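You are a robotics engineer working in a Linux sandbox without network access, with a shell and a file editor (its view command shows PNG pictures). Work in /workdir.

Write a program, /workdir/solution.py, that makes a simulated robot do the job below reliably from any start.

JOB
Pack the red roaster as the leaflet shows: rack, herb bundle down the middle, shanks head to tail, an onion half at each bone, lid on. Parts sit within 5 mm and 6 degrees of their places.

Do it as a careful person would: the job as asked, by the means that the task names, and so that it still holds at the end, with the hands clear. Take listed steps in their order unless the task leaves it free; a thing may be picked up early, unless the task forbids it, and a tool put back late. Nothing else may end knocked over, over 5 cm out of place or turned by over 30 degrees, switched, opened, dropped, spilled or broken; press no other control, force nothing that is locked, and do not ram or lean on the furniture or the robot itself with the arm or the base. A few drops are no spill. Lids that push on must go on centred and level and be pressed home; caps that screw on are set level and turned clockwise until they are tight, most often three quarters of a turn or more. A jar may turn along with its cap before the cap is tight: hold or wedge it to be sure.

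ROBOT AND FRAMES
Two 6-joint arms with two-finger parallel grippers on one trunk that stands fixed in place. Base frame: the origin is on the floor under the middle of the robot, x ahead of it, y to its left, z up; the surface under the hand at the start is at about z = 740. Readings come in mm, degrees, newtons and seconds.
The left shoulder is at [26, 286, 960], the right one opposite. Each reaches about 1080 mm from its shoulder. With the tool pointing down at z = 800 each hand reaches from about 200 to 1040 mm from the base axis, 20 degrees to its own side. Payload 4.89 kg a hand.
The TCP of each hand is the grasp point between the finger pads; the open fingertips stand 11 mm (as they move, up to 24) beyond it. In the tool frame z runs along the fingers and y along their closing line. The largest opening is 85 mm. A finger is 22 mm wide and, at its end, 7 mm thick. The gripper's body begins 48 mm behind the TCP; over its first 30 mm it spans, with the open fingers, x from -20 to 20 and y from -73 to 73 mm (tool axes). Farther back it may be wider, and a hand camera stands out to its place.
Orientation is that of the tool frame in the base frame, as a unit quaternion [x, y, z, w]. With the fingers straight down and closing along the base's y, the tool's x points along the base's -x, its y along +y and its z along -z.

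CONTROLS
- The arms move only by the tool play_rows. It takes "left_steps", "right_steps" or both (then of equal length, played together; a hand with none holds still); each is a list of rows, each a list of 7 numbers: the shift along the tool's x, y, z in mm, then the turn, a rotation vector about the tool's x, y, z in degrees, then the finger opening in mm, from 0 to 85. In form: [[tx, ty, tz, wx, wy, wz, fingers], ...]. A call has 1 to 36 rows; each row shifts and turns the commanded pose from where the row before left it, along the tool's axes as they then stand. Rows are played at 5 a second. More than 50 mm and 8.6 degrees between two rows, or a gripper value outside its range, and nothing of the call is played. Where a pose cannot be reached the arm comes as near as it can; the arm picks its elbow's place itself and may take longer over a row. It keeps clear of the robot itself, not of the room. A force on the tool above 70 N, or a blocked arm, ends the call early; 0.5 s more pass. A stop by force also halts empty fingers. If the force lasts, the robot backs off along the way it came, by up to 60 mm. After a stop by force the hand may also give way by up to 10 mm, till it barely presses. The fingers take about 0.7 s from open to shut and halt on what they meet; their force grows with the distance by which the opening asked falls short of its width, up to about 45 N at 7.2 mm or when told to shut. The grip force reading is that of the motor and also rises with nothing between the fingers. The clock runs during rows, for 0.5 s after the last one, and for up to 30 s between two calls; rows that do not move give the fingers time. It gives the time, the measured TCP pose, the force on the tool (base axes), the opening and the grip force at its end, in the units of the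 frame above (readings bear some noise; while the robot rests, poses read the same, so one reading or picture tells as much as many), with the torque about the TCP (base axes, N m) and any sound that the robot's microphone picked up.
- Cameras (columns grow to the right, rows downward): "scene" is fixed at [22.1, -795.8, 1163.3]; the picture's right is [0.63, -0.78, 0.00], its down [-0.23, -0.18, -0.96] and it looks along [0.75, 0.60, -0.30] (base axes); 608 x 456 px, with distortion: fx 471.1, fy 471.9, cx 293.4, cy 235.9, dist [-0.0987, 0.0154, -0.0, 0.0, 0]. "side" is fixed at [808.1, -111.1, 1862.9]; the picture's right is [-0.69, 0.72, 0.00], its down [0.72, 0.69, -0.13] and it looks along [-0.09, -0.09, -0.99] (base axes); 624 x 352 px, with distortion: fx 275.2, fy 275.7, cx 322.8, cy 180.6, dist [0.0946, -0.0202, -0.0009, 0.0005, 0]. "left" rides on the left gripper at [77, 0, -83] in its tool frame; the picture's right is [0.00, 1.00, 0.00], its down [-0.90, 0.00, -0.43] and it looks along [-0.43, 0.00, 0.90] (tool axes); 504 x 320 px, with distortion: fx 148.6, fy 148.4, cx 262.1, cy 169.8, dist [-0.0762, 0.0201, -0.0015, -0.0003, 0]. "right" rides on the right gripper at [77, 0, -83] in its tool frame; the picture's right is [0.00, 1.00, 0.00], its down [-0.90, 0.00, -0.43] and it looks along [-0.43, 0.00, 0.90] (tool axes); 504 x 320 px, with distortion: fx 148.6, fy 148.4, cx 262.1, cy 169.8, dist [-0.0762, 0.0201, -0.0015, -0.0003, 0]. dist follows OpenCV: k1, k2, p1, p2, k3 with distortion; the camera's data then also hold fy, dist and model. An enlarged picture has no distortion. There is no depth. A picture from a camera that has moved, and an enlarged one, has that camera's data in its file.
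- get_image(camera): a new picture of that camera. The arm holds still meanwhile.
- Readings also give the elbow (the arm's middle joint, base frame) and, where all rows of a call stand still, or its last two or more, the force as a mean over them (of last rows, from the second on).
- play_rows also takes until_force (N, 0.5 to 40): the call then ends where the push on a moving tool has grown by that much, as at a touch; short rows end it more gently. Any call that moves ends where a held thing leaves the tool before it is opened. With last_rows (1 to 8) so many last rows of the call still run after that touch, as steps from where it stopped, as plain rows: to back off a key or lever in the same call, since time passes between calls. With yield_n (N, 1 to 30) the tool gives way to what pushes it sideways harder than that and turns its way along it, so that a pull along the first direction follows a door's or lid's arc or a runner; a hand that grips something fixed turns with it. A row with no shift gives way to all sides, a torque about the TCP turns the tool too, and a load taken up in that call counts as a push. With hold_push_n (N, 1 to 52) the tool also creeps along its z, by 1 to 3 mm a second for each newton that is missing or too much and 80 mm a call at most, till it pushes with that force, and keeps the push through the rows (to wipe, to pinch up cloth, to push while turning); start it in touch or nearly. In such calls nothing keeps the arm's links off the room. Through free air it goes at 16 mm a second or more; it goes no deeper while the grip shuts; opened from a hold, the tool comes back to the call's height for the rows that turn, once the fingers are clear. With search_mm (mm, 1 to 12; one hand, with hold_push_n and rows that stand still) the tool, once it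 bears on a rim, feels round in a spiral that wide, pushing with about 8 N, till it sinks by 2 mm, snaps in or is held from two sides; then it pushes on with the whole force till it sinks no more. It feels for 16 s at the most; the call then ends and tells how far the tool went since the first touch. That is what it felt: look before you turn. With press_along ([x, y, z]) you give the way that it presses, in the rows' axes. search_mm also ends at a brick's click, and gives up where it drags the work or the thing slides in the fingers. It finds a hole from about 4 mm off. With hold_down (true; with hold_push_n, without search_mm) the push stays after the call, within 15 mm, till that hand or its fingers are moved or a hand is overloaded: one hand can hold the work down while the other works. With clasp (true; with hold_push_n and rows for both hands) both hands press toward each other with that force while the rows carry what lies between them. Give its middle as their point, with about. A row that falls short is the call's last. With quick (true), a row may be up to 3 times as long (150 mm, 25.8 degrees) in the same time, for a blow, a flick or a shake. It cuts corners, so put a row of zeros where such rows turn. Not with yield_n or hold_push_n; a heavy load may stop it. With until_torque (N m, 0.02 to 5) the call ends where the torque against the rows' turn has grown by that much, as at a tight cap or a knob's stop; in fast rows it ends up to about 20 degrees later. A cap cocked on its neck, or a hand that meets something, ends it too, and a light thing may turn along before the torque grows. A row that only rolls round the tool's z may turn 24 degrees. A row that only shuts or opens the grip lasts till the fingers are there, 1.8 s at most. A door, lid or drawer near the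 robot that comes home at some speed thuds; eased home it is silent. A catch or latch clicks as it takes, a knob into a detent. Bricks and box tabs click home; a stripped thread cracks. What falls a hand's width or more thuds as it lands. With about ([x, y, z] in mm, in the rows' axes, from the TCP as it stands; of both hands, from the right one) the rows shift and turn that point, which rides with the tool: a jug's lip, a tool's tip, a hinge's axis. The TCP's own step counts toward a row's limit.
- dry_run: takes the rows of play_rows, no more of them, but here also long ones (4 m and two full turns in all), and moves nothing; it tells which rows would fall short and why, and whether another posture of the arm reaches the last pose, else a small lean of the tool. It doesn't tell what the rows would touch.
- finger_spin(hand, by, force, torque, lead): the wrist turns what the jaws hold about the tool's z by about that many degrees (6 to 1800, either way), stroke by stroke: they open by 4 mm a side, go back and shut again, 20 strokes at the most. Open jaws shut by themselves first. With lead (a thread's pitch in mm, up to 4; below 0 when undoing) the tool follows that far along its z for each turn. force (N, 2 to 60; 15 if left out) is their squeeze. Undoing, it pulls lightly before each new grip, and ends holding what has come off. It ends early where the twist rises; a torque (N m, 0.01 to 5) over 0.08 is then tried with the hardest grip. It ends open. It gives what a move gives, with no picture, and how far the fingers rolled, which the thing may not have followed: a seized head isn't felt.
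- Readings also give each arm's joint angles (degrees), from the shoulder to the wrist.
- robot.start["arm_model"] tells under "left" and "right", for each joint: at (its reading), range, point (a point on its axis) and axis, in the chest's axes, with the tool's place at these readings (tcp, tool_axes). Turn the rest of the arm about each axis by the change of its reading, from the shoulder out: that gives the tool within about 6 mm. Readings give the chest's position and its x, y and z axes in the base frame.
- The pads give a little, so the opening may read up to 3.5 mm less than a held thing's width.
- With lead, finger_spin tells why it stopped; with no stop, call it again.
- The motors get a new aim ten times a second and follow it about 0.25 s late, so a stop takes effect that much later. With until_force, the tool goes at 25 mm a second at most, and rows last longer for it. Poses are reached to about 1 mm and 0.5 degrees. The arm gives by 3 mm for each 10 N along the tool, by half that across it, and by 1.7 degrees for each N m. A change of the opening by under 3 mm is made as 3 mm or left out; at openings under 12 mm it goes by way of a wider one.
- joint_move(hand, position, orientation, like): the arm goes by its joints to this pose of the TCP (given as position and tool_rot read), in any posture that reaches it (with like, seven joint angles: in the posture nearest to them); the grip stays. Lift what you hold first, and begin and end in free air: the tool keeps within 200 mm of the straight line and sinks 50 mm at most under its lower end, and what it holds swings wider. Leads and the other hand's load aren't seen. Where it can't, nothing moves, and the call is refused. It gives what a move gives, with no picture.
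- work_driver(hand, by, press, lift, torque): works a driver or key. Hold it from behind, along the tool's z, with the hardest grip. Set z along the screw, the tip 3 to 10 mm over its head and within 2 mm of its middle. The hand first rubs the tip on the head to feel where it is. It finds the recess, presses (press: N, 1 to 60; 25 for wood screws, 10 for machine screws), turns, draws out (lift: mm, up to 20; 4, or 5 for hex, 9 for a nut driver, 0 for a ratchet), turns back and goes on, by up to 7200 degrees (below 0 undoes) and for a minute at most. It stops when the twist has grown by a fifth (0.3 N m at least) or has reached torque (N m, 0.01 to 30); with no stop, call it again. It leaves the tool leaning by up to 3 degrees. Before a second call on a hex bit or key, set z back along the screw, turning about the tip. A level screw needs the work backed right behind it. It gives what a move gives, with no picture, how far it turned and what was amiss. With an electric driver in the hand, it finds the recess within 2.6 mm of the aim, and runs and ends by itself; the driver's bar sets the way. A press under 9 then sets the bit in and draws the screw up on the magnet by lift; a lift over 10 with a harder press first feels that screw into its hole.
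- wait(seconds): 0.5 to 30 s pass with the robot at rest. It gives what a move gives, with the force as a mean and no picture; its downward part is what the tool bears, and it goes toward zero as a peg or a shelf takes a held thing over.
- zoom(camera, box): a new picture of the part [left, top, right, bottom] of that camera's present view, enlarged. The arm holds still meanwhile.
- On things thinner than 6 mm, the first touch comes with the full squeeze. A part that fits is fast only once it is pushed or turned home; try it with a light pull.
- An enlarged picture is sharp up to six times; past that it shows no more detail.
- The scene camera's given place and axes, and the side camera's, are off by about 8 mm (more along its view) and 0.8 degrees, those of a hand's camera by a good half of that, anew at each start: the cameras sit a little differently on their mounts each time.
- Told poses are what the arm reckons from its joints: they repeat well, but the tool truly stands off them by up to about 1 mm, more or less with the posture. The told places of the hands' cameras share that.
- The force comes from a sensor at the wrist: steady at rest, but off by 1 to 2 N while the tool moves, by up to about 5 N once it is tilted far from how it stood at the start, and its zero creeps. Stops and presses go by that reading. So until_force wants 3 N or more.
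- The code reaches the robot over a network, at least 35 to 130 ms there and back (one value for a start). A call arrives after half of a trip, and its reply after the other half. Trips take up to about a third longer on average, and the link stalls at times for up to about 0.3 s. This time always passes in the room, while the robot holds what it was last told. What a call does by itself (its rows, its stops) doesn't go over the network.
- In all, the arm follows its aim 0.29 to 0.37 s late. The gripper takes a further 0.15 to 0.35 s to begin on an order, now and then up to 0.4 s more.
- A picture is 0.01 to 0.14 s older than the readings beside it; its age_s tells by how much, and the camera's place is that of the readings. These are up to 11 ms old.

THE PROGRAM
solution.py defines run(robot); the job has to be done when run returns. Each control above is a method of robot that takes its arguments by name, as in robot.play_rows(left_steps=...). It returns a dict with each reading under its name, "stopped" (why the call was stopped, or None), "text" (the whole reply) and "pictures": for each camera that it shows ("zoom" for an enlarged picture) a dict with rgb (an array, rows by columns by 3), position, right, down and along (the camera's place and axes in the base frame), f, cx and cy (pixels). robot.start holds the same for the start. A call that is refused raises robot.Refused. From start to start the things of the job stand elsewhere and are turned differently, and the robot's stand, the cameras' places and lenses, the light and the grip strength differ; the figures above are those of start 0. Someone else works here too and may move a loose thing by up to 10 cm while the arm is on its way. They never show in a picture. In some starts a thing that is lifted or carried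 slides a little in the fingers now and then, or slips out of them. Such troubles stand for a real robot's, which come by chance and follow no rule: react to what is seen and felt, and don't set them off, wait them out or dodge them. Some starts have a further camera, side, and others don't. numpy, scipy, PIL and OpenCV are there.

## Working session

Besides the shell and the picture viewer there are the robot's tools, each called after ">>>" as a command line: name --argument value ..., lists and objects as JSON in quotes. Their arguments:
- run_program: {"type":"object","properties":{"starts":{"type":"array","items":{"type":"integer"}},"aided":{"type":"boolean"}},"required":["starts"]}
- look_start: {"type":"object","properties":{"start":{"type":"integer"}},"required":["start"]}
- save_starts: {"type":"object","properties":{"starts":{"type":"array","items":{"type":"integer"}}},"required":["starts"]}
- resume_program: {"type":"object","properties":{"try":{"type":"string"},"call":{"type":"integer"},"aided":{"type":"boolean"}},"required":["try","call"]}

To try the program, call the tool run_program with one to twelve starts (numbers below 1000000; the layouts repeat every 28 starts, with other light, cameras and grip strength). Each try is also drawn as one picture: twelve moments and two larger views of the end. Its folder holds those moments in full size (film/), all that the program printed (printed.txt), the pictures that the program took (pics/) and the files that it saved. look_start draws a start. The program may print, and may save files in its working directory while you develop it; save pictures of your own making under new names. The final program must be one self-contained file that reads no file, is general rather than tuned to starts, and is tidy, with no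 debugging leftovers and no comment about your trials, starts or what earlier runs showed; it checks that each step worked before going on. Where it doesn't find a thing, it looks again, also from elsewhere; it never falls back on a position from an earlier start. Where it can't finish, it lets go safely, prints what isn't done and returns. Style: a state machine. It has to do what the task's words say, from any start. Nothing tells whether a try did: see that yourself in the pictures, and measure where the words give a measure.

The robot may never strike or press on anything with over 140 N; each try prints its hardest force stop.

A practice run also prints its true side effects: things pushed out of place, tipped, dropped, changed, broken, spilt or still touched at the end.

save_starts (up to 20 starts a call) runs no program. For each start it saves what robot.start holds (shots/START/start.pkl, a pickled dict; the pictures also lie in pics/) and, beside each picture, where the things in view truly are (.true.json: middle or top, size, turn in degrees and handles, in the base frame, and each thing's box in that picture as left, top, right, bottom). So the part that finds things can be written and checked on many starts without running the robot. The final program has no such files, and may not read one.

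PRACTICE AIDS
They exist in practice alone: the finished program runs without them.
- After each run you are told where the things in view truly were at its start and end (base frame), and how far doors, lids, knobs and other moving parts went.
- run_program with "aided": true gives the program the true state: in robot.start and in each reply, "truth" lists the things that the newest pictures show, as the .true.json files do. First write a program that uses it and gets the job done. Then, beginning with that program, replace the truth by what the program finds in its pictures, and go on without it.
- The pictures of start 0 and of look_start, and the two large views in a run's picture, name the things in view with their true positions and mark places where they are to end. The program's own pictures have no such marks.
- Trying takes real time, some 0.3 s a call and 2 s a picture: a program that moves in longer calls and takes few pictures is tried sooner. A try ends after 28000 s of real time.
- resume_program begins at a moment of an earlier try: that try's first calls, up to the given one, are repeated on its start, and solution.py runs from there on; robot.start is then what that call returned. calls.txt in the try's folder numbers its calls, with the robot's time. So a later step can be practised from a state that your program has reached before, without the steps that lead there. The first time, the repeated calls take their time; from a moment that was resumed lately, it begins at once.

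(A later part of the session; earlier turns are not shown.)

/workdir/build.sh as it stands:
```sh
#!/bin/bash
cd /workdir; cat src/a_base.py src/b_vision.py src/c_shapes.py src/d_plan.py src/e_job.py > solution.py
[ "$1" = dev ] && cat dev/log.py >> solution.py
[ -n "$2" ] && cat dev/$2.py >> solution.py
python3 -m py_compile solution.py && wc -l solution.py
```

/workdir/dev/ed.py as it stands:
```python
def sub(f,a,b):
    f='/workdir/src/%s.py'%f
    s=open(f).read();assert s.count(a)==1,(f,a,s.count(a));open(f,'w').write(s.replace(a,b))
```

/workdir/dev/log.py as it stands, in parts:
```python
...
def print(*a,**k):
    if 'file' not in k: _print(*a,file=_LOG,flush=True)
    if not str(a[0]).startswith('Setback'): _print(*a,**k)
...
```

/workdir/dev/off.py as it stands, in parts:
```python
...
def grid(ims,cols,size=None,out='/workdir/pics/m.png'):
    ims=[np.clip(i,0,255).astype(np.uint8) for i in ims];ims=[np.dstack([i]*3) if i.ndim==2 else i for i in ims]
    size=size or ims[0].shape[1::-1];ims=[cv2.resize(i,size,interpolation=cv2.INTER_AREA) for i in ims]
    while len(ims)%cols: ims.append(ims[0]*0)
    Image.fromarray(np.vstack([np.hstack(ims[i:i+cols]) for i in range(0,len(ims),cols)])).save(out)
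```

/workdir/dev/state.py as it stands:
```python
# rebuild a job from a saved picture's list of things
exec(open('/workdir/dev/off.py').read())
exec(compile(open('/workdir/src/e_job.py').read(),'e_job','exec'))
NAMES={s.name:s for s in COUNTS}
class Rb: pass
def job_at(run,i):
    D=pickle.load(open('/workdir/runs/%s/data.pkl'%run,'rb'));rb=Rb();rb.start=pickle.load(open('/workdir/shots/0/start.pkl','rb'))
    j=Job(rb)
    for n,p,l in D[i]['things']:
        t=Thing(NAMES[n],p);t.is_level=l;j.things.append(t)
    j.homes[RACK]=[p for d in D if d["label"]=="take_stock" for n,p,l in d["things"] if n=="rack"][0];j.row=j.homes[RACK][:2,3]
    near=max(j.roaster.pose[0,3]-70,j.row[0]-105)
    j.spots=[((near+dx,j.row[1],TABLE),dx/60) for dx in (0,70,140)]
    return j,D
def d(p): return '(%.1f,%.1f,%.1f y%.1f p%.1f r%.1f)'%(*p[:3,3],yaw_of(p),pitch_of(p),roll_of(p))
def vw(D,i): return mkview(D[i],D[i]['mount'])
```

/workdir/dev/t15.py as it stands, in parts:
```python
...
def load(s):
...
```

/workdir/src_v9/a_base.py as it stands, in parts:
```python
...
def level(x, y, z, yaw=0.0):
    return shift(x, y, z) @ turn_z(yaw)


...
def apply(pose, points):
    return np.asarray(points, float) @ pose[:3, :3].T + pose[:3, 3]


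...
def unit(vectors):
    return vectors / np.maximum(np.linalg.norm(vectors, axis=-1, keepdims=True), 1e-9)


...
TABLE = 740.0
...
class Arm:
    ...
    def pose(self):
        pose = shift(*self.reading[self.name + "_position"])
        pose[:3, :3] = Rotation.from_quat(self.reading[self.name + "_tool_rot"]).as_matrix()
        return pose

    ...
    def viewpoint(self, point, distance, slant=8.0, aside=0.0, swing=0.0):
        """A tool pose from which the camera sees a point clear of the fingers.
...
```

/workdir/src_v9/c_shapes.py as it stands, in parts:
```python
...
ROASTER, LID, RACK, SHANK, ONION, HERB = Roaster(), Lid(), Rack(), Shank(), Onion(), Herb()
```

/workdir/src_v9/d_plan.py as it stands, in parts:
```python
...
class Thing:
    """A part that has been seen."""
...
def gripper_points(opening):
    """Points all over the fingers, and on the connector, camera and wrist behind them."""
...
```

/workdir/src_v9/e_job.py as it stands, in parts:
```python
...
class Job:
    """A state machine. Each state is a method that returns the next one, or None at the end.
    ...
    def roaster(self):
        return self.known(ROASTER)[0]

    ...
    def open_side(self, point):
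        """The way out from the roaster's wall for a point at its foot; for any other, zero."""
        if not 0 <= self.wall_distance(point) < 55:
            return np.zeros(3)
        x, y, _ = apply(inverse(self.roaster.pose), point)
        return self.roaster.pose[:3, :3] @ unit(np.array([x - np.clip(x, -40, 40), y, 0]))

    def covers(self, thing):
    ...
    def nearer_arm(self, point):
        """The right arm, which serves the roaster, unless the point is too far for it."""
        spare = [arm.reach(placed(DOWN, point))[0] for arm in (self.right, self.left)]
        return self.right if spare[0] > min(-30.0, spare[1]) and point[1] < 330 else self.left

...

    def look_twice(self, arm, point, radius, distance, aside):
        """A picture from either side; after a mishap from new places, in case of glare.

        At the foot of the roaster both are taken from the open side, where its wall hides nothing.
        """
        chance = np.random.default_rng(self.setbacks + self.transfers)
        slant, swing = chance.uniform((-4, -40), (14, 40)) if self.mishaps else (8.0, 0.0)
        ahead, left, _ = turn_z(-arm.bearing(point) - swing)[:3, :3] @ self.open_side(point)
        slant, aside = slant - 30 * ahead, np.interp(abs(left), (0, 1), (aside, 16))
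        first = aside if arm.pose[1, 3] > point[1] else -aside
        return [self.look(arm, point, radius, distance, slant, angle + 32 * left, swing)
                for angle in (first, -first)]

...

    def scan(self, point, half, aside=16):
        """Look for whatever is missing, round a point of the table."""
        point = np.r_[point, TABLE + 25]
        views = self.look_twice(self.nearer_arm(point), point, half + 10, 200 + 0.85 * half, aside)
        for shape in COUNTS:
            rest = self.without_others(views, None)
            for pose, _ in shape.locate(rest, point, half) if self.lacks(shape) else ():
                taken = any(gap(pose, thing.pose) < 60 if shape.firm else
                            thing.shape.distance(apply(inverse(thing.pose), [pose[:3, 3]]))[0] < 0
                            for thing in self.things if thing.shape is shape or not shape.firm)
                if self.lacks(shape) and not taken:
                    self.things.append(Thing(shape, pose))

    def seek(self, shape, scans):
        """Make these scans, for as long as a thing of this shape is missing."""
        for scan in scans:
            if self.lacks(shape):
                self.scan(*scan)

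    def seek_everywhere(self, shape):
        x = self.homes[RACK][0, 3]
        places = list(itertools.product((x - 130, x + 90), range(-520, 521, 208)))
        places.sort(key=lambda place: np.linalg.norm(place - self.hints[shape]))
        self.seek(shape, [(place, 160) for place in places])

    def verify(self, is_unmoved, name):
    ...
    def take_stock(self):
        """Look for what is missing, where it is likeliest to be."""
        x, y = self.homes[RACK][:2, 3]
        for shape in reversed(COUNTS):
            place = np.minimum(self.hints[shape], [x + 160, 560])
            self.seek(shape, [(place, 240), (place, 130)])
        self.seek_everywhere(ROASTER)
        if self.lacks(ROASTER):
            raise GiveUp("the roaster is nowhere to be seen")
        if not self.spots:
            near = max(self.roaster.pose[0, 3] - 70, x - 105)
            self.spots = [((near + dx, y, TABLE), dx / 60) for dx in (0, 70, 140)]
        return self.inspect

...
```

```bash
cd /workdir && cat > /tmp/top.py <<'E'
exec(open('/workdir/dev/off.py').read())
import json
ims=[]
for s in (2,5,7,15,14,27):
    st=pickle.load(open('/workdir/shots/%d/start.pkl'%s,'rb'))
    p=st['pictures'].get('scene')
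    ims.append(np.asarray(p['rgb']))
    print(s,p['position'],[k for k in st['pictures']])
grid(ims,3,out='/tmp/m.png')
E
python3 /tmp/top.py; grep -n -i "leaf" src/*.py | head; cat shots/2/pics/000_scene.true.json | python3 -c "import json,sys;j=json.load(sys.stdin);print([ (t['name'],t['centre']) for t in j['things']], [k for k in j])"
```

```text
2 [  94.7  483.2 1262.4] ['scene', 'right', 'left', 'side']
5 [-192.8  740.1 1328.9] ['scene', 'right', 'left', 'side']
7 [ 320.4 -778.  1307.9] ['scene', 'right', 'left', 'side']
15 [ 594.5 -908.1 1159.4] ['scene', 'right', 'left', 'side']
14 [ 274.3  625.4 1267. ] ['scene', 'right', 'left', 'side']
27 [ 308.1 -983.1 1175.3] ['scene', 'right', 'left', 'side']
src/a_base.py:1:"""Pack the red roaster as its leaflet shows: rack, herb bundle, shanks, onion halves, lid.
src/e_job.py:471:        """Take the leaflet's first step that is not done, and a thing to do it with.
[('red roaster', [718.0, -278.0, 784.0]), ('roasting rack', [669.0, -90.0, 771.0]), ('seared lamb shank', [685.0, 231.0, 762.0]), ('red onion half', [775.0, 140.0, 766.0]), ('seared lamb shank', [656.0, 57.0, 778.0]), ('red onion half', [759.0, 44.0, 766.0]), ('herb bundle', [914.0, 136.0, 761.0]), ('red roaster lid', [754.0, -501.0, 770.0]), ('white prep board', [746.0, 100.0, 746.0])] ['time_s', 'things']
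```

View /tmp/m.png

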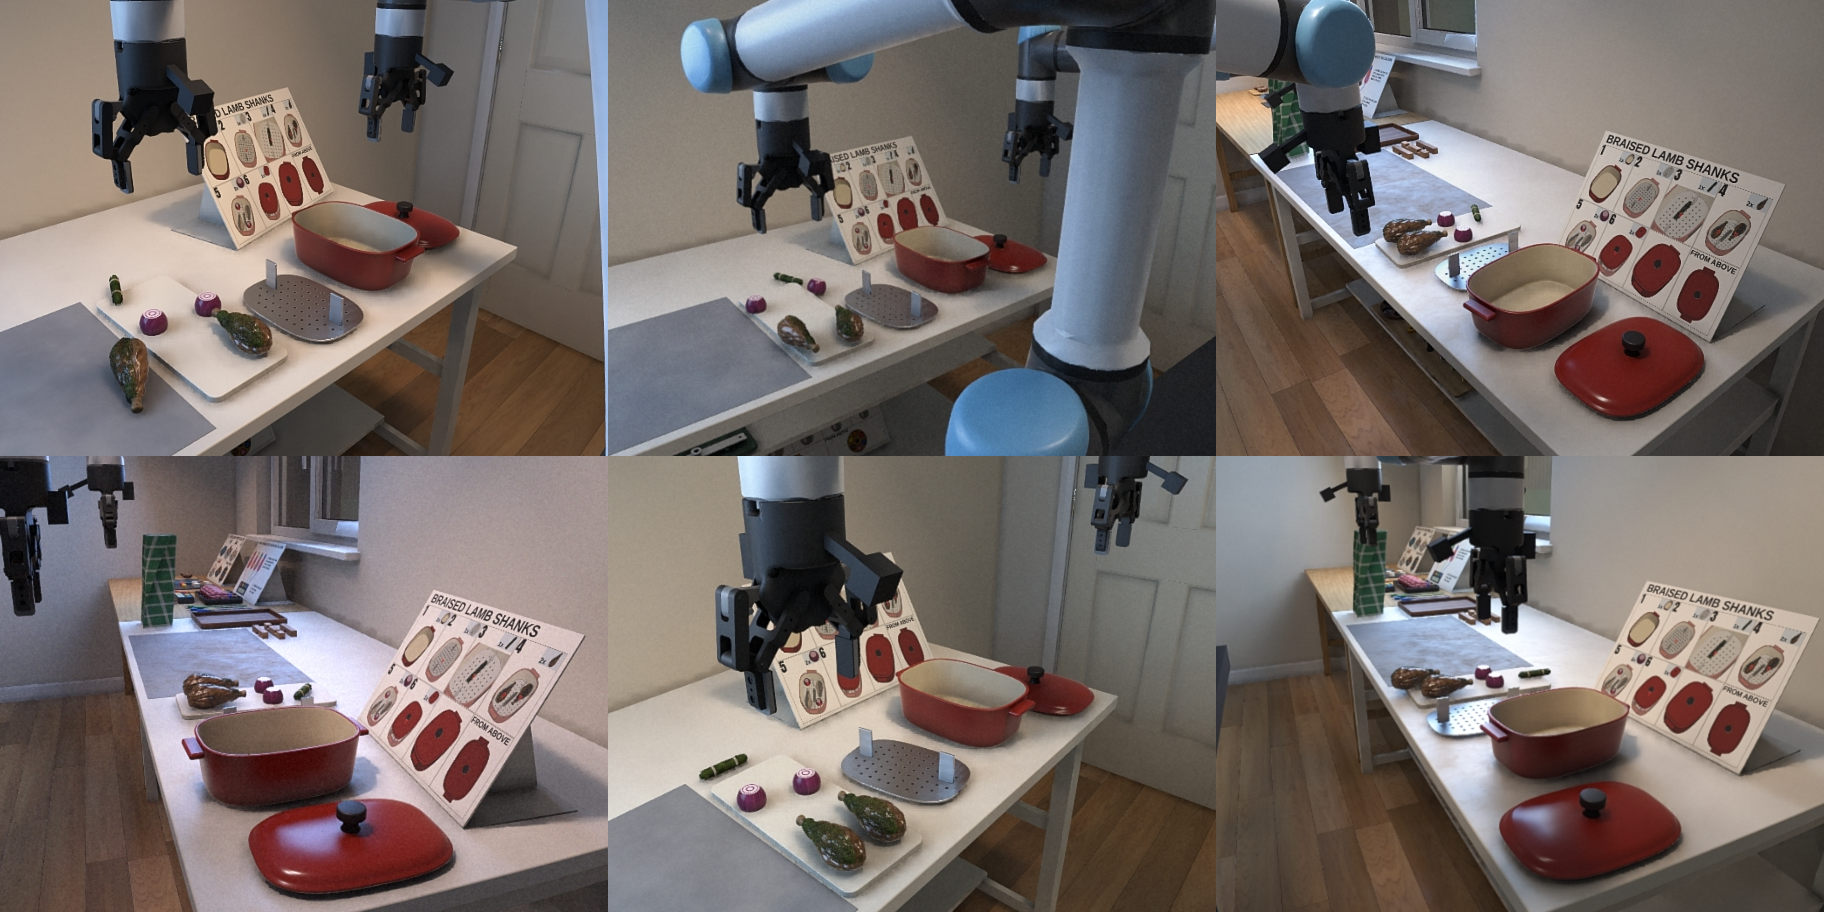

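```bash
cd /workdir && cat > /tmp/leaf.py <<'E'
exec(open('/workdir/dev/off.py').read())
import json
def ray(s,px):
    j=json.load(open('/workdir/shots/%d/pics/000_scene.json'%s))
    K=np.array([[j['f'],0,j['cx']],[0,j.get('fy',j['f']),j['cy']],[0,0,1]])
    u=cv2.undistortPoints(np.array([[px]],float),K,np.array(j.get('dist',[0]*5),float))[0,0]
    return np.array(j['position']),u[0]*np.array(j['right'])+u[1]*np.array(j['down'])+np.array(j['along'])
for s,foot,top,rack in((7,(1712-1216,341),(1785-1216,183),(885,25)),(15,(463,827-456),(584,634-456),(895,65)),(27,(1741-1216,773-456),(1819-1216,617-456),(673,-81))):
    o,r=ray(s,foot);F=o+r*(740-o[2])/r[2]
    o,r=ray(s,top);T=o+r*(F[1]-o[1])/r[1]
    print(s,'foot',F-[*rack,0],'top',T-[*rack,0])
E
python3 /tmp/leaf.py
cat > /tmp/e.py <<'E'
exec(open('/workdir/dev/ed.py').read())
sub('e_job','''    def look_twice(self, arm, point, radius, distance, aside):''','''    def look_twice(self, arm, point, radius, distance, aside, back=0.0):''')
sub('e_job','''        slant, aside = slant - 30 * ahead, np.interp(abs(left), (0, 1), (aside, 16))''','''        slant, aside = slant + back - 30 * ahead, np.interp(abs(left), (0, 1), (aside, 16))''')
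sub('e_job','''    def scan(self, point, half, aside=16):
        """Look for whatever is missing, round a point of the table."""
        point = np.r_[point, TABLE + 25]
        views = self.look_twice(self.nearer_arm(point), point, half + 10, 200 + 0.85 * half, aside)
''','''    def scan(self, point, half, aside=16, back=0.0):
        """Look for whatever is missing, round a point of the table."""
        point, distance = np.r_[point, TABLE + 25], 200 + 0.85 * half
        views = self.look_twice(self.nearer_arm(point), point, half + 10, distance, aside, back)
''')
sub('e_job','''        x = self.homes[RACK][0, 3]
        places = list(itertools.product((x - 130, x + 90), range(-520, 521, 208)))
        places.sort(key=lambda place: np.linalg.norm(place - self.hints[shape]))
        self.seek(shape, [(place, 160) for place in places])
''','''        """Scan the table in rows; the farthest at a slant, to keep the hand off the leaflet."""
        x = self.homes[RACK][0, 3]
        scans = [((x + ahead, y), 160, 16, back) for y in range(-520, 521, 208)
                 for ahead, back in ((-130, 0), (90, 0), (250, 25))]
        scans.sort(key=lambda scan: np.linalg.norm(scan[0] - self.hints[shape]))
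        self.seek(shape, scans)
''')
E
python3 /tmp/e.py; diff -r src src_v9
```

```text
7 foot [ 138.92 -473.81  740.  ] top [ 272.18 -473.81 1001.  ]
15 foot [ 142.2  -396.09  740.  ] top [ 308.92 -396.09 1003.04]
27 foot [ 326.   -393.41  740.  ] top [ 459.18 -393.41 1005.16]
diff -r src/e_job.py src_v9/e_job.py
159c159
<     def look_twice(self, arm, point, radius, distance, aside, back=0.0):
---
>     def look_twice(self, arm, point, radius, distance, aside):
167c167
<         slant, aside = slant + back - 30 * ahead, np.interp(abs(left), (0, 1), (aside, 16))
---
>         slant, aside = slant - 30 * ahead, np.interp(abs(left), (0, 1), (aside, 16))
196c196
<     def scan(self, point, half, aside=16, back=0.0):
---
>     def scan(self, point, half, aside=16):
198,199c198,199
<         point, distance = np.r_[point, TABLE + 25], 200 + 0.85 * half
<         views = self.look_twice(self.nearer_arm(point), point, half + 10, distance, aside, back)
---
>         point = np.r_[point, TABLE + 25]
>         views = self.look_twice(self.nearer_arm(point), point, half + 10, 200 + 0.85 * half, aside)
216d215
<         """Scan the table in rows; the farthest at a slant, to keep the hand off the leaflet."""
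218,221c217,219
<         scans = [((x + ahead, y), 160, 16, back) for y in range(-520, 521, 208)
<                  for ahead, back in ((-130, 0), (90, 0), (250, 25))]
<         scans.sort(key=lambda scan: np.linalg.norm(scan[0] - self.hints[shape]))
<         self.seek(shape, scans)
---
>         places = list(itertools.product((x - 130, x + 90), range(-520, 521, 208)))
>         places.sort(key=lambda place: np.linalg.norm(place - self.hints[shape]))
>         self.seek(shape, [(place, 160) for place in places])
```

```bash
cd /workdir && cat > /tmp/clr.py <<'E'
exec(open('/workdir/dev/state.py').read())
rb=Rb();rb.start=pickle.load(open('/workdir/shots/0/start.pkl','rb'))
j=Job(rb);G=gripper_points(85)
n=unit(np.array([-265.,0,135]))
def room(P,x):
    p=apply(P,G)-[x+130,0,740];t=np.clip(p@unit(np.array([135.,0,265])),0,297)
    q=p-t[:,None]*unit(np.array([135.,0,265]));return np.hypot(q[:,0],q[:,2]).min()
for ahead,half,back in((90,160,0),(160,130,0),(160,240,0),(250,160,25),(250,160,30),(250,160,35)):
    o=[]
    for x in (670,740,810,880):
        m=1e9;zs=[]
        for y in (-520,-312,-104,104):
            pt=np.array([x+ahead,y,765.]);arm=j.nearer_arm(pt)
            for sl,sw,a in itertools.product((-4,8,14),(-40,0,40),(16,-16)):
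                P=arm.viewpoint(pt,200+.85*half,sl+back,a,sw);m=min(m,room(P,x));zs.append(P[2,3])
        o.append('%d (z %d..%d)'%(m,min(zs),max(zs)))
    print(ahead,half,back,o)
E
python3 /tmp/clr.py
```

```text
90 160 0 ['0 (z 985..1003)', '31 (z 969..1004)', '55 (z 979..1003)', '82 (z 961..997)']
160 130 0 ['0 (z 951..980)', '0 (z 962..979)', '8 (z 944..973)', '31 (z 932..970)']
160 240 0 ['20 (z 1018..1069)', '36 (z 1028..1069)', '66 (z 1006..1061)', '82 (z 987..1054)']
250 160 25 ['0 (z 971..995)', '0 (z 954..994)', '0 (z 949..1011)', '13 (z 949..1049)']
250 160 30 ['0 (z 965..991)', '0 (z 952..991)', '0 (z 947..1023)', '22 (z 952..1051)']
250 160 35 ['0 (z 954..986)', '0 (z 954..1006)', '0 (z 949..1035)', '16 (z 954..1063)']
```

```bash
cd /workdir && cat > /tmp/top2.py <<'E'
exec(open('/workdir/dev/off.py').read())
import json
ims=[]
for s in range(28):
    j=json.load(open('/workdir/shots/%d/pics/000_right.json'%s));im=np.asarray(Image.open('/workdir/shots/%d/pics/000_right.png'%s).convert('RGB'))
    f='/workdir/shots/%d/pics/000_scene'%s
    j=json.load(open(f+'.json'));im=pickle.load(open('/workdir/shots/%d/start.pkl'%s,'rb'))['pictures']['scene']['rgb']
    T=[t for g in glob.glob('/workdir/shots/%d/pics/*.true.json'%s) for t in json.load(open(g))['things'] if t['name']=='roasting rack'][0]['centre']
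    K=np.array([[j['f'],0,j['cx']],[0,j.get('fy',j['f']),j['cy']],[0,0,1]])
    X,Y=np.meshgrid(np.arange(600,-200,-3.),np.arange(400,-600,-3.),indexing='ij')
    P=np.stack([X+T[0],Y+T[1],X*0+740],-1).reshape(-1,3)
    L=(P-j['position'])@np.array([j['right'],j['down'],j['along']]).T
    u=cv2.projectPoints(L,np.zeros(3),np.zeros(3),K,np.array(j.get('dist',[0]*5),float))[0].reshape(*X.shape,2).astype(np.float32)
    o=cv2.remap(np.asarray(im),u,None,cv2.INTER_LINEAR)
    for x in (0,100,200,300,400): cv2.line(o,(0,(600-x)//3),(400,(600-x)//3),(0,255,255),1)
    cv2.line(o,(400//3,0),(400//3,400),(0,255,255),1)
    cv2.putText(o,'%d x%d'%(s,T[0]),(3,15),0,.5,(255,255,0),1)
    ims.append(o)
grid(ims,6,out='/tmp/m.png')
E
python3 /tmp/top2.py
```

```text
(no output)
```

View /tmp/m.png

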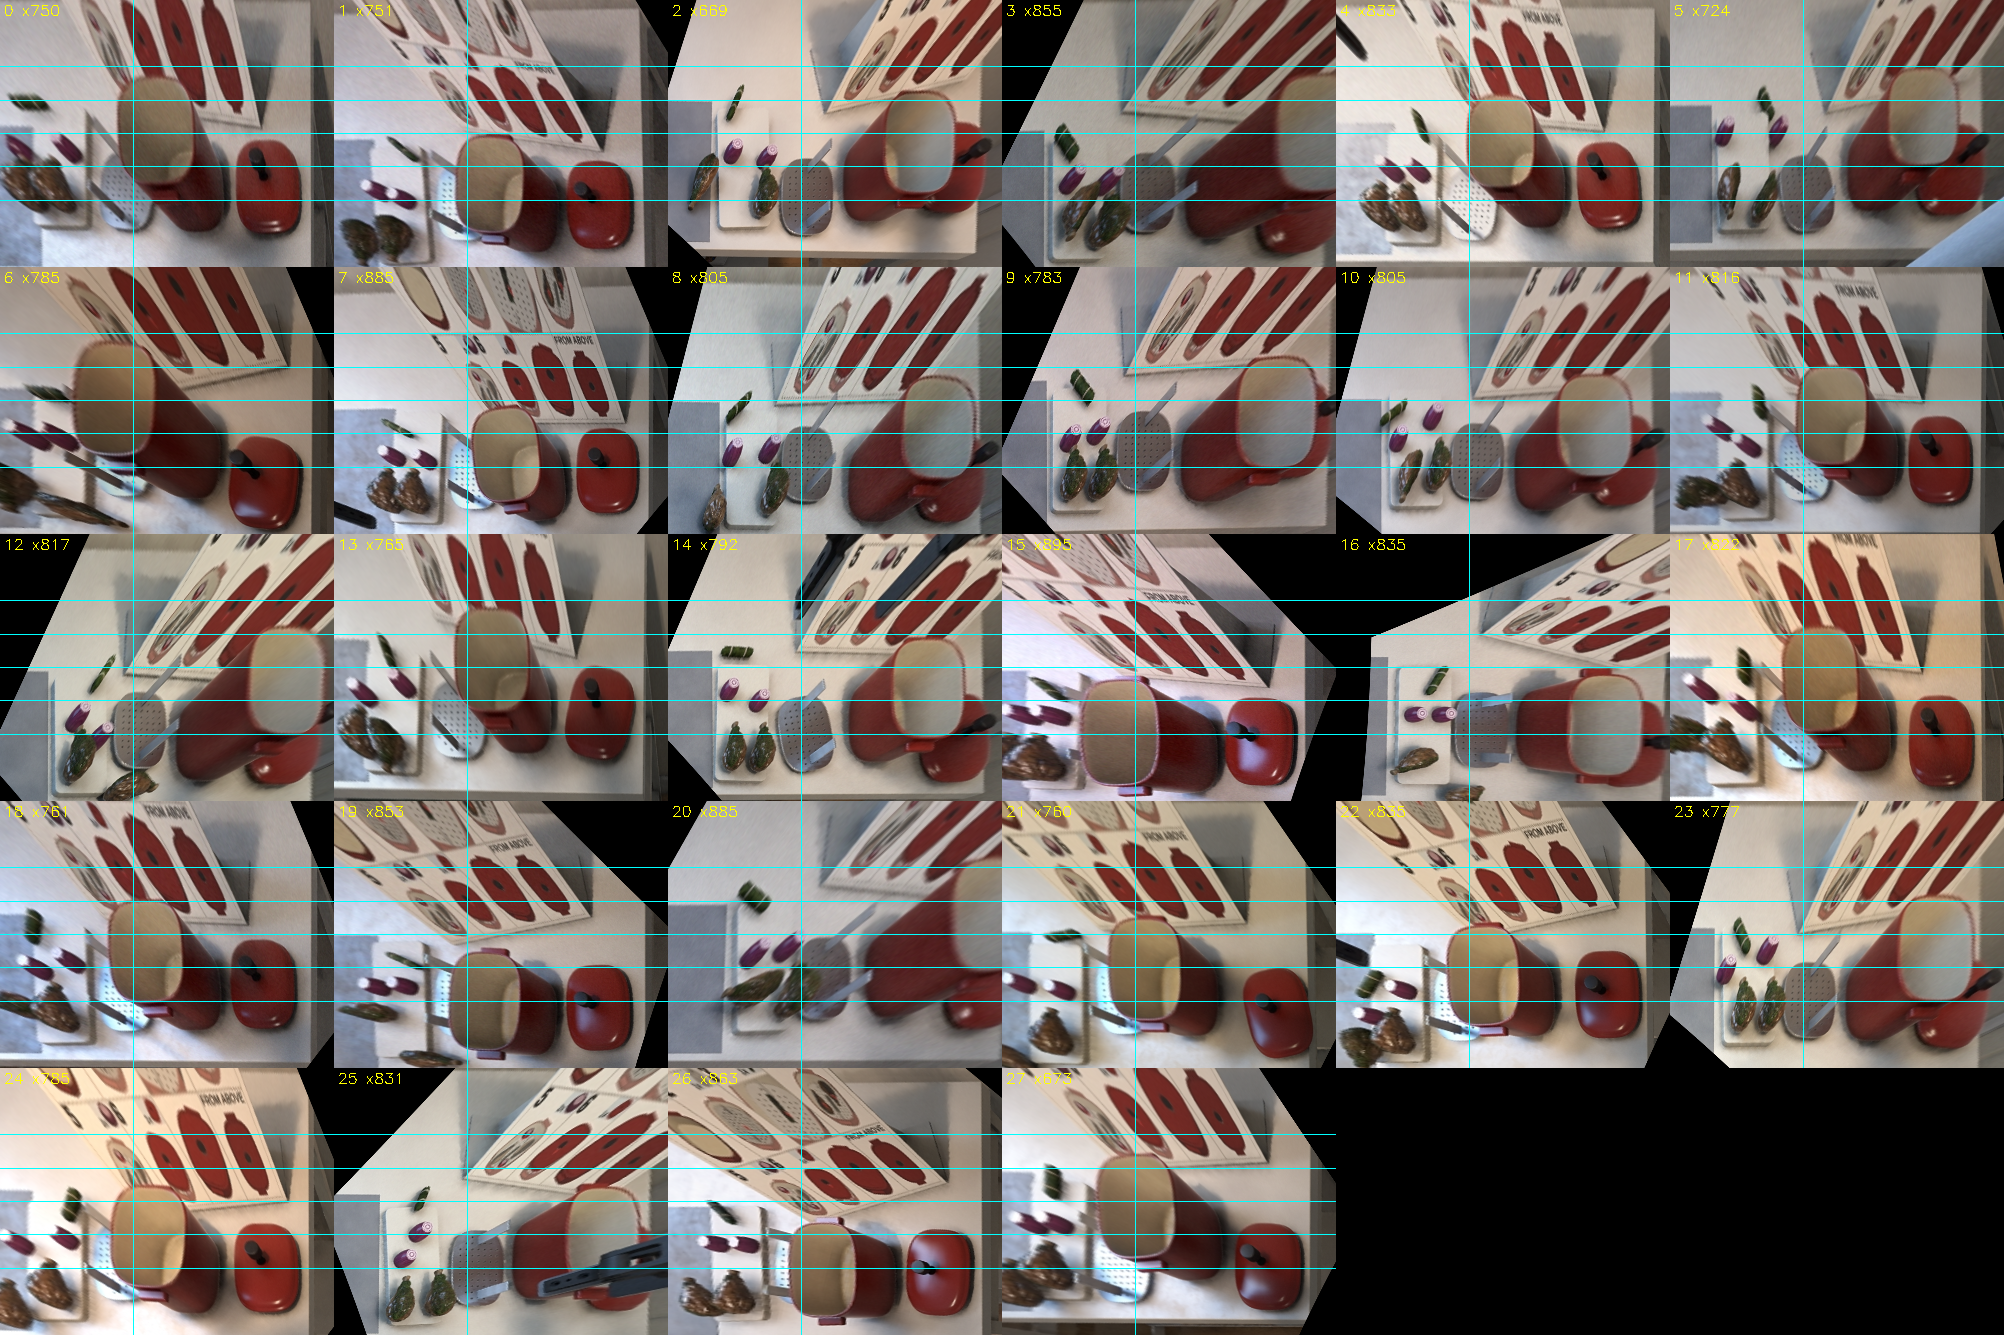

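```bash
cd /workdir && cat > /tmp/clr.py <<'E'
exec(open('/workdir/dev/state.py').read())
rb=Rb();rb.start=pickle.load(open('/workdir/shots/0/start.pkl','rb'))
j=Job(rb);G=gripper_points(85);U=unit(np.array([150.,0,262]))
def room(P,x,y):
    p=apply(P,G)-[x+135,y-195,740];t=np.clip(p@U,0,302)
    q=p-t[:,None]*U;q[:,1]=np.maximum(np.abs(q[:,1])-275,0);return np.linalg.norm(q,axis=1).min()
for ahead,half,back in((90,160,0),(160,130,0),(130,130,0),(160,240,0),(200,240,10),(200,240,15),(200,240,20),(220,240,20)):
    o=[]
    for x in (750,820,890):
        m=1e9;zs=[];n=0;bad=0
        for ry,y in itertools.product((-130,-30,67),(-520,-312,-104,104,312)):
            pt=np.array([x+ahead,y,765.]);arm=j.nearer_arm(pt)
            for sl,sw,a in itertools.product((-4,8,14),(-40,0,40),(16,-16)):
                P=arm.viewpoint(pt,200+.85*half,sl+back,a,sw);r=room(P,x,ry);m=min(m,r);zs.append(P[2,3]);n+=1;bad+=r<5
        o.append('%d (z %d..%d) %.3f'%(m,min(zs),max(zs),bad/n))
    print(ahead,half,back,o)
E
python3 /tmp/clr.py
```

```text
90 160 0 ['52 (z 969..1005) 0.000', '74 (z 976..1005) 0.000', '97 (z 961..997) 0.000']
160 130 0 ['0 (z 957..980) 0.015', '24 (z 944..973) 0.000', '56 (z 932..969) 0.000']
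130 130 0 ['15 (z 964..980) 0.000', '39 (z 951..977) 0.000', '71 (z 936..972) 0.000']
160 240 0 ['51 (z 1028..1070) 0.000', '84 (z 1006..1060) 0.000', '104 (z 987..1053) 0.000']
200 240 10 ['28 (z 1000..1064) 0.000', '53 (z 987..1055) 0.000', '84 (z 987..1047) 0.000']
200 240 15 ['28 (z 997..1063) 0.000', '51 (z 989..1057) 0.000', '76 (z 989..1047) 0.000']
200 240 20 ['28 (z 994..1059) 0.000', '49 (z 987..1057) 0.000', '69 (z 987..1058) 0.000']
220 240 20 ['15 (z 987..1059) 0.000', '39 (z 987..1053) 0.000', '58 (z 987..1058) 0.000']
```

```bash
cd /workdir && sed -i 's/^for ahead,half,back in.*/for ahead,half,back in((200,240,0),(190,240,0),(130,240,0)):/' /tmp/clr.py && python3 /tmp/clr.py && cp src_v9/e_job.py src/e_job.py && cat > /tmp/e.py <<'E'
exec(open('/workdir/dev/ed.py').read())
sub('e_job','''        x = self.homes[RACK][0, 3]
        places = list(itertools.product((x - 130, x + 90), range(-520, 521, 208)))
        places.sort(key=lambda place: np.linalg.norm(place - self.hints[shape]))
        self.seek(shape, [(place, 160) for place in places])
''','''        """Scan the table in rows; the farthest from higher up, to pass over the leaflet."""
        x = self.homes[RACK][0, 3]
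        scans = [((x + ahead, y), half) for y in range(-520, 521, 208)
                 for ahead, half in ((-130, 160), (90, 160), (200, 240))]
        scans.sort(key=lambda scan: np.linalg.norm(scan[0] - self.hints[shape]))
        self.seek(shape, scans)
''')
sub('e_job','[x + 160, 560]','[x + 130, 560]')
E
python3 /tmp/e.py; diff -r src src_v9; ./build.sh dev
```

```text
200 240 0 ['35 (z 1018..1066) 0.000', '63 (z 994..1057) 0.000', '86 (z 987..1047) 0.000']
190 240 0 ['43 (z 1018..1066) 0.000', '72 (z 994..1058) 0.000', '94 (z 992..1047) 0.000']
130 240 0 ['69 (z 1036..1069) 0.000', '96 (z 1018..1066) 0.000', '124 (z 994..1057) 0.000']
diff -r src/e_job.py src_v9/e_job.py
216d215
<         """Scan the table in rows; the farthest from higher up, to pass over the leaflet."""
218,221c217,219
<         scans = [((x + ahead, y), half) for y in range(-520, 521, 208)
<                  for ahead, half in ((-130, 160), (90, 160), (200, 240))]
<         scans.sort(key=lambda scan: np.linalg.norm(scan[0] - self.hints[shape]))
<         self.seek(shape, scans)
---
>         places = list(itertools.product((x - 130, x + 90), range(-520, 521, 208)))
>         places.sort(key=lambda place: np.linalg.norm(place - self.hints[shape]))
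>         self.seek(shape, [(place, 160) for place in places])
439c437
<             place = np.minimum(self.hints[shape], [x + 130, 560])
---
>             place = np.minimum(self.hints[shape], [x + 160, 560])
2155 solution.py
```

```bash
cd /workdir && cat > dev/t64.py <<'E'
exec(open('/workdir/dev/state.py').read())
rb=Rb();rb.start=pickle.load(open('/workdir/shots/0/start.pkl','rb'))
G=gripper_points(85);U=unit(np.array([150.,0,262]))
def room(P,x,y):
    p=apply(P,G)-[x,y,740];t=np.clip(p@U,0,302)
    q=p-t[:,None]*U;q[:,1]=np.maximum(np.abs(q[:,1])-275,0);return np.linalg.norm(q,axis=1).min()
cases={'mid':((0,0),110,8),'mid22':((0,0),110,22),'left':((0,100),110,16),'right':((0,-100),110,16),'far':((135,0),110,16),'farcorner':((110,80),110,16),'far160':((135,0),160,16),'far240':((135,0),240,16),'far130':((135,0),130,16),'far170/130':((170,0),130,16),'far130/160':((170,0),160,16),'far240/240':((240,0),240,16)}
for name,(p,half,aside) in list(cases.items())+[('meas left',((0,100),0,25)),('meas farcorner',((100,90),0,25)),('meas far',((140,0),0,25))]:
    o=[]
    for x in (720,790,860):
        rs=[]
        for y in (-330,-230,-130):
            j=Job(rb);j.things=[Thing(ROASTER,level(x,y,740))]
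            j.look=lambda arm,point,radius,*a: arm.viewpoint(point,*a)
            for k in range(25):
                j.mishaps=j.setbacks=k
                pt=np.array([x+p[0],y+p[1],765. if half else 750.])
                rs+=[room(P,x+166,y) for P in j.look_twice(j.nearer_arm(pt),pt,half+10,200+.85*half if half else 235,aside)]
        o.append('min %3d hit %.2f'%(min(rs),np.mean(np.array(rs)<5)))
    print('%15s'%name,o)
E
python3 dev/t64.py; cat > /tmp/e.py <<'E'
exec(open('/workdir/dev/ed.py').read())
sub('e_job','''        """The way out from the roaster's wall for a point at its foot; for any other, zero."""
''','''        """For a point at the roaster's foot, the way out from it, though not toward the leaflet."""
''')
sub('e_job','''        return self.roaster.pose[:3, :3] @ unit(np.array([x - np.clip(x, -40, 40), y, 0]))
''','''        way = self.roaster.pose[:3, :3] @ unit(np.array([x - np.clip(x, -40, 40), y, 0]))
        return np.minimum(way, [0, 1, 0])
''')
E
python3 /tmp/e.py; echo; python3 dev/t64.py; sed -n 1,330p src/d_plan.py
```

```text
            mid ['min 143 hit 0.00', 'min 142 hit 0.00', 'min 162 hit 0.00']
          mid22 ['min  90 hit 0.00', 'min  97 hit 0.00', 'min 135 hit 0.00']
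           left ['min  95 hit 0.00', 'min 120 hit 0.00', 'min 137 hit 0.00']
          right ['min  91 hit 0.00', 'min  91 hit 0.00', 'min  91 hit 0.00']
            far ['min   0 hit 0.12', 'min   0 hit 0.03', 'min  24 hit 0.00']
      farcorner ['min  36 hit 0.00', 'min  69 hit 0.00', 'min 102 hit 0.00']
         far160 ['min   0 hit 0.09', 'min   3 hit 0.01', 'min  42 hit 0.00']
         far240 ['min   0 hit 0.02', 'min  38 hit 0.00', 'min  82 hit 0.00']
         far130 ['min   0 hit 0.10', 'min   0 hit 0.02', 'min  32 hit 0.00']
     far170/130 ['min   0 hit 0.15', 'min   0 hit 0.05', 'min  19 hit 0.00']
     far130/160 ['min   0 hit 0.10', 'min   0 hit 0.02', 'min  31 hit 0.00']
     far240/240 ['min  55 hit 0.00', 'min  74 hit 0.00', 'min 107 hit 0.00']
      meas left ['min  61 hit 0.00', 'min  79 hit 0.00', 'min 113 hit 0.00']
 meas farcorner ['min   0 hit 0.08', 'min  33 hit 0.00', 'min  65 hit 0.00']
       meas far ['min   0 hit 0.45', 'min   0 hit 0.09', 'min  16 hit 0.00']

            mid ['min 143 hit 0.00', 'min 142 hit 0.00', 'min 162 hit 0.00']
          mid22 ['min  90 hit 0.00', 'min  97 hit 0.00', 'min 135 hit 0.00']
           left ['min  95 hit 0.00', 'min 120 hit 0.00', 'min 137 hit 0.00']
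          right ['min  91 hit 0.00', 'min  91 hit 0.00', 'min  91 hit 0.00']
            far ['min  34 hit 0.00', 'min  57 hit 0.00', 'min  82 hit 0.00']
      farcorner ['min  31 hit 0.00', 'min  61 hit 0.00', 'min  97 hit 0.00']
         far160 ['min  64 hit 0.00', 'min  89 hit 0.00', 'min 108 hit 0.00']
         far240 ['min  95 hit 0.00', 'min 127 hit 0.00', 'min 147 hit 0.00']
         far130 ['min  42 hit 0.00', 'min  66 hit 0.00', 'min  93 hit 0.00']
     far170/130 ['min  23 hit 0.00', 'min  49 hit 0.00', 'min  76 hit 0.00']
     far130/160 ['min  45 hit 0.00', 'min  63 hit 0.00', 'min  91 hit 0.00']
     far240/240 ['min  55 hit 0.00', 'min  74 hit 0.00', 'min 107 hit 0.00']
      meas left ['min  61 hit 0.00', 'min  79 hit 0.00', 'min 113 hit 0.00']
 meas farcorner ['min   8 hit 0.00', 'min  34 hit 0.00', 'min  70 hit 0.00']
       meas far ['min   0 hit 0.23', 'min   0 hit 0.05', 'min  30 hit 0.00']


# ---------------------------------------------------------------------------------------------
# Planning how to take a part from where it lies to where it should lie

ROOMY = 12.0                # more clearance than this gains nothing
TIGHTEST = -2.0             # and with less than this no grip is tried
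APPROACH = 60.0             # the hand comes and goes slowly over this length
LIFT = 70.0                 # a part has to be within reach up to this far over where it rests
NUDGE = 36.0                # how far the fingers push a thing that they cannot grip
WRIST = 70.0                # room needed round the middle of a wrist joint

Stance = namedtuple("Stance", "cost pose floor")    # pose: of the part
Plan = namedtuple("Plan", "grip start goal pick_margin put_margin")


class Thing:
    """A part that has been seen."""

    def __init__(self, shape, pose):
        self.shape, self.pose = shape, pose
        self.is_level = self.is_staged = False
        self.bumps = []             # where fingertips were stopped on their way to it
        self.corrections = self.nudges = 0


def raised(pose, height):
    return shift(0, 0, height) @ pose


def backed(tool, length=APPROACH):
    """A tool pose drawn back from the part: as steeply up as the plane of the jaws allows."""
    return shift(*length * unit([0, 0, 1] - tool[2, 1] * tool[:3, 1])) @ tool


@functools.lru_cache(maxsize=None)
def gripper_points(opening):
    """Points all over the fingers, and on the connector, camera and wrist behind them."""
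    points = [(x, side * y, z)
              for half, corners in finger_blocks(opening)
              for a, b in zip(corners, corners[1:] + corners[:1])
              for y, z in np.linspace(a, b, int(np.hypot(*np.subtract(a, b)) / 5) + 1, False)
              for x in np.linspace(-half, half, 5) for side in (1, -1)]
    points += itertools.product((-54, -42, -31), (-20, 0, 20), (-73, -92, -111))
    points += [(x, y, z) for x, z in ((85, -73), (97, -95), (64, -83)) for y in (-13, 0, 13)]
    return np.concatenate([points] + [oval(40, 40, 2, 16) + [0, 0, z] for z in (-93, -135, -175)])


def clearance(points, things):
    """The least distance from these points to these things, up to ROOMY. Firm things give less."""
    points, room = points[points[:, 2] < TABLE + 105], ROOMY
    for thing in things:
        near = points[np.hypot(*(points - thing.pose[:3, 3]).T[:2]) < thing.shape.size + ROOMY]
        if len(near):
            least = thing.shape.distance(apply(inverse(thing.pose), near)).min()
            room = min(room, least, 2 * least if thing.shape.firm else least)
    return room


def hand_room(tool, opening, floor, others):
    """The clearance of the gripper at a pose and on its ways from there, and its lowest point."""
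    points = apply(tool, gripper_points(round(opening)))
    lowest = points[:, 2].min()
    room = clearance(points, others) if lowest > floor + 1.5 else -np.inf
    if room < TIGHTEST:
        return room, lowest
    tips = points[points[:, 2] < lowest + 10]
    swept = [points[::3] + way for way in np.linspace(0, (backed(tool) - tool)[:3, 3], 6)]
    swept += [tips + [0, 0, 12], tips + [0, 0, 24]]
    return min(room, clearance(np.concatenate(swept), others)), lowest


def wrist_is_clear(arm, tool, things):
    joints = arm.wrist(tool)
    lowest = joints[:, 2].min() - WRIST
    return lowest > TABLE + 105 or lowest > TABLE and all(
        thing.shape.distance(apply(inverse(thing.pose), joints)).min() > WRIST for thing in things)


def swings_clear(shape, pose, grip, others):
    """Whether a part has room to turn as the fingers close, if they meet it at an angle."""
    swung = pose @ grip.entry.tool @ inverse(grip.hold.tool)
    return grip.entry.width == grip.hold.width or clearance(apply(swung, shape.points), others) > 1


def stance(shape, pose, cost=0.0):
    """A part with the floor that it rests on. The height of a leaning part is less sure."""
    floor = apply(pose, shape.points)[:, 2].min() - 2.0 * (tilt_of(pose) > 1)
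    return Stance(cost, pose, max(floor, TABLE))


def best_stance(arm, jaws, stances, others, least_room, budget, kerb=TABLE, bumps=()):
    """The cheapest of these stances for the jaws, with its full cost; None if all are over budget.

    Under the height kerb, and near the bumps, the fingers might meet something that is not known.
    """
    best = None
    for cost, pose, floor in stances:
        tool = pose @ jaws.tool
        cost += (tilt_of(tool @ DOWN) / 30) ** 2 + 0.004 * abs(arm.reach(tool)[1])
        for bump, tip in itertools.product(bumps, fingertips(tool, jaws.width)):
            cost += 1.5 / (1 + (np.hypot(*(bump - tip)[:2]) / 10) ** 2)
        if cost < budget and all(map(arm.reaches, (tool, raised(tool, LIFT), backed(tool)))):
            room, lowest = hand_room(tool, jaws.width + 4, floor, others)
            if room >= least_room and wrist_is_clear(arm, tool, others):
                cost += 12 / (room + 3) + 0.15 * max(0.0, max(floor + 4, kerb) - lowest)
                if cost < budget:
                    best, budget = Stance(cost, pose, floor), cost
    return best


def finger_margin(jaws, held, others, widest=8):
    """How far to open each finger from the part: as near to it as to anything else."""
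    def least_gap(margin):
        opening = jaws.width + 2 * margin
        return min(margin, hand_room(held.pose @ jaws.tool, opening, held.floor, others)[0])

    return max((margin for margin in (2, 3, 4, 6, 8) if margin <= widest), key=least_gap)


def plan_transfer(arm, thing, goals, others, mishaps):
    """The best grip by which an arm can take a thing to one of these stances, or None.

    After mishaps a sure hold counts for more and room for less, and the choice is varied.
    """
    shape, chance = thing.shape, np.random.default_rng(mishaps)
    least_room = max(TIGHTEST, 0.5 - 0.5 * mishaps - 1.5 * thing.is_staged)
    starts = [stance(shape, thing.pose @ turn) for turn in shape.turns()]
    grips = [grip._replace(cost=grip.cost * (1 + 0.3 * mishaps) + chance.uniform(0, 0.4 * mishaps))
             for grip in shape.grips(thing.pose)]
    best, budget = None, np.inf
    for grip in sorted(grips, key=lambda grip: grip.cost):
        if grip.cost >= budget:
            break
        free = [start for start in starts if swings_clear(shape, start.pose, grip, others)]
        pick = best_stance(arm, grip.entry, free, others, least_room, budget - grip.cost,
                           TABLE + BOARD + 2, thing.bumps)
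        put = pick and best_stance(arm, grip.hold, goals, others, least_room,
                                   budget - grip.cost - pick.cost)
        if put:
            best, budget = (grip, pick, put), grip.cost + put.cost + pick.cost
    if best is None:
        return None
    grip, pick, put = best
    widest = (8, 3, 2)[len(thing.bumps) // 2 % 3]
    return Plan(grip, pick.pose, put.pose, finger_margin(grip.entry, pick, others, widest),
                finger_margin(grip.hold, put, others))


def shoulders(points, heading):
    """Stances of the shut fingertips from which to push these points: the lower, the better.

    Where there is no room behind the part, the fingers press on its top and draw it.
    """
    frame = level(*points.mean(0), heading)
    local = apply(inverse(frame), points)
    for across in np.linspace(-0.3, 0.3, 5) * np.ptp(local[:, 1]):
        strip = local[np.abs(local[:, 1] - across) < 9]
        top = strip[:, 2].max()
        for depth, behind in ((12, 10), (8, 10), (4, 10), (0, 0), (0, -4), (0, -8)):
            back = strip[strip[:, 2] > top - depth - 0.5, 0].min() - behind
            yield Stance(0.4 * (12 - depth) + 0.04 * abs(across) + 0.15 * max(0, -behind),
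                         frame @ shift(back, across, top - depth), TABLE + 4)


def plan_nudge(arm, thing, others, target, mishaps):
    """A tool pose from which to push a piece of food toward free room, and the way; or None.

    Fingers that point back against the way tend to slide off.
    """
    chance, angles = np.random.default_rng(mishaps), (0, -15, 15, -30, 30)
    points = apply(thing.pose, thing.shape.points[::3])
    firm = [other for other in others if other.shape.firm]
    ways = [(0.05 * gap(shift(*way) @ thing.pose, target) + chance.uniform(0, 0.3 * mishaps)
             - 0.5 * clearance(points + way, others), way) for way in oval(NUDGE, NUDGE, 2, 16)]
    best, budget = None, np.inf
    for cost, way in sorted(ways, key=lambda pair: pair[0])[:4]:
        stances = [start._replace(cost=cost + start.cost + chance.uniform(0, 0.2 * mishaps))
                   for start in shoulders(points, np.degrees(np.arctan2(way[1], way[0])))]
        for lean, pitch, yaw in itertools.product(angles, (*angles, 44), range(0, 360, 45)):
            jaws, risk = pinch((0, 0, 0), 0.0, 0.0, lean, pitch, yaw).hold, 0.15 * max(0, pitch)
            start = best_stance(arm, jaws, stances, others, 0.5, budget - risk)
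            if start and hand_room(shift(*way) @ start.pose @ jaws.tool, 0, TABLE, firm)[0] > 0:
                best, budget = (start.pose @ jaws.tool, way), start.cost + risk
    return best
```

```bash
cd /workdir && ./build.sh dev
```

```text
2156 solution.py
```

>>> run_program --starts '[394,397,406]' --aided true

```text
start 394: the program ran to its end; ended at 735 s after 367 calls; force stops 0; side effects: none; picture: runs/060_start394/film.png
truly, at the start (base frame, mm): red roaster middle [718.0, -278.0, 784.0], turned -90.0 degrees; roasting rack middle [669.0, -90.0, 771.0], turned -89.0 degrees; seared lamb shank middle [685.0, 231.0, 762.0], turned 155.0 degrees; red onion half middle [775.0, 140.0, 766.0], turned -88.0 degrees; seared lamb shank middle [656.0, 57.0, 778.0], turned 2.0 degrees; red onion half middle [759.0, 44.0, 766.0], turned -91.0 degrees; herb bundle middle [914.0, 136.0, 761.0], turned -112.0 degrees; red roaster lid middle [754.0, -501.0, 770.0], turned -91.0 degrees; white prep board middle [746.0, 100.0, 746.0], turned -88.0 degrees
truly, at the end (base frame, mm): red roaster middle [718.0, -278.0, 784.0], turned -90.0 degrees; roasting rack middle [718.0, -278.0, 775.0], turned -90.0 degrees; seared lamb shank middle [746.0, -320.0, 779.0], turned -179.0 degrees; red onion half middle [648.0, -317.0, 767.0], turned -15.0 degrees; seared lamb shank middle [689.0, -238.0, 779.0], turned 1.0 degrees; red onion half middle [788.0, -242.0, 767.0], turned -61.0 degrees; herb bundle middle [718.0, -279.0, 762.0], turned -91.0 degrees; red roaster lid middle [719.0, -278.0, 850.0], turned -90.0 degrees
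The roaster is packed.

start 397: the program ran to its end; ended at 772 s after 367 calls; force stops 0; side effects: none; picture: runs/060_start397/film.png
truly, at the start (base frame, mm): red roaster middle [788.0, -135.0, 784.0], turned -90.0 degrees; roasting rack middle [724.0, 67.0, 771.0], turned 98.0 degrees; seared lamb shank middle [678.0, 317.0, 778.0], turned -177.0 degrees; red onion half middle [876.0, 319.0, 766.0], turned 40.0 degrees; seared lamb shank middle [675.0, 212.0, 778.0], turned -16.0 degrees; red onion half middle [889.0, 159.0, 760.0], turned 169.0 degrees; herb bundle middle [983.0, 187.0, 749.0], turned -69.0 degrees; red roaster lid middle [779.0, -339.0, 770.0], turned -88.0 degrees; white prep board middle [785.0, 255.0, 746.0], turned -89.0 degrees
truly, at the end (base frame, mm): red roaster middle [788.0, -135.0, 784.0], turned -90.0 degrees; roasting rack middle [788.0, -135.0, 775.0], turned 90.0 degrees; seared lamb shank middle [815.0, -177.0, 779.0], turned -179.0 degrees; red onion half middle [718.0, -172.0, 767.0], turned 99.0 degrees; seared lamb shank middle [760.0, -94.0, 779.0], turned 1.0 degrees; red onion half middle [858.0, -97.0, 767.0], turned -115.0 degrees; herb bundle middle [788.0, -135.0, 762.0], turned -90.0 degrees; red roaster lid middle [788.0, -135.0, 850.0], turned -90.0 degrees
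The onion half is not where it was.
The roaster is packed.

start 406: the program ran to its end; ended at 554 s after 263 calls; force stops 0; side effects: none; picture: runs/060_start406/film.png
truly, at the start (base frame, mm): red roaster middle [825.0, -187.0, 784.0], turned -90.0 degrees; roasting rack middle [792.0, 23.0, 771.0], turned -80.0 degrees; seared lamb shank middle [732.0, 251.0, 778.0], turned -2.0 degrees; red onion half middle [903.0, 255.0, 766.0], turned 151.0 degrees; seared lamb shank middle [730.0, 173.0, 778.0], turned -2.0 degrees; red onion half middle [872.0, 171.0, 766.0], turned 171.0 degrees; herb bundle middle [1033.0, 223.0, 749.0], turned 176.0 degrees; red roaster lid middle [772.0, -397.0, 770.0], turned -88.0 degrees
truly, at the end (base frame, mm): red roaster middle [825.0, -187.0, 784.0], turned -90.0 degrees; roasting rack middle [825.0, -188.0, 775.0], turned -90.0 degrees; seared lamb shank middle [852.0, -229.0, 779.0], turned 179.0 degrees; red onion half middle [895.0, -151.0, 767.0], turned 153.0 degrees; seared lamb shank middle [796.0, -147.0, 779.0], turned 0.0 degrees; red onion half middle [754.0, -227.0, 767.0], turned -178.0 degrees; herb bundle middle [824.0, -189.0, 762.0], turned 90.0 degrees; red roaster lid middle [826.0, -189.0, 850.0], turned -90.0 degrees
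The roaster is packed.
```

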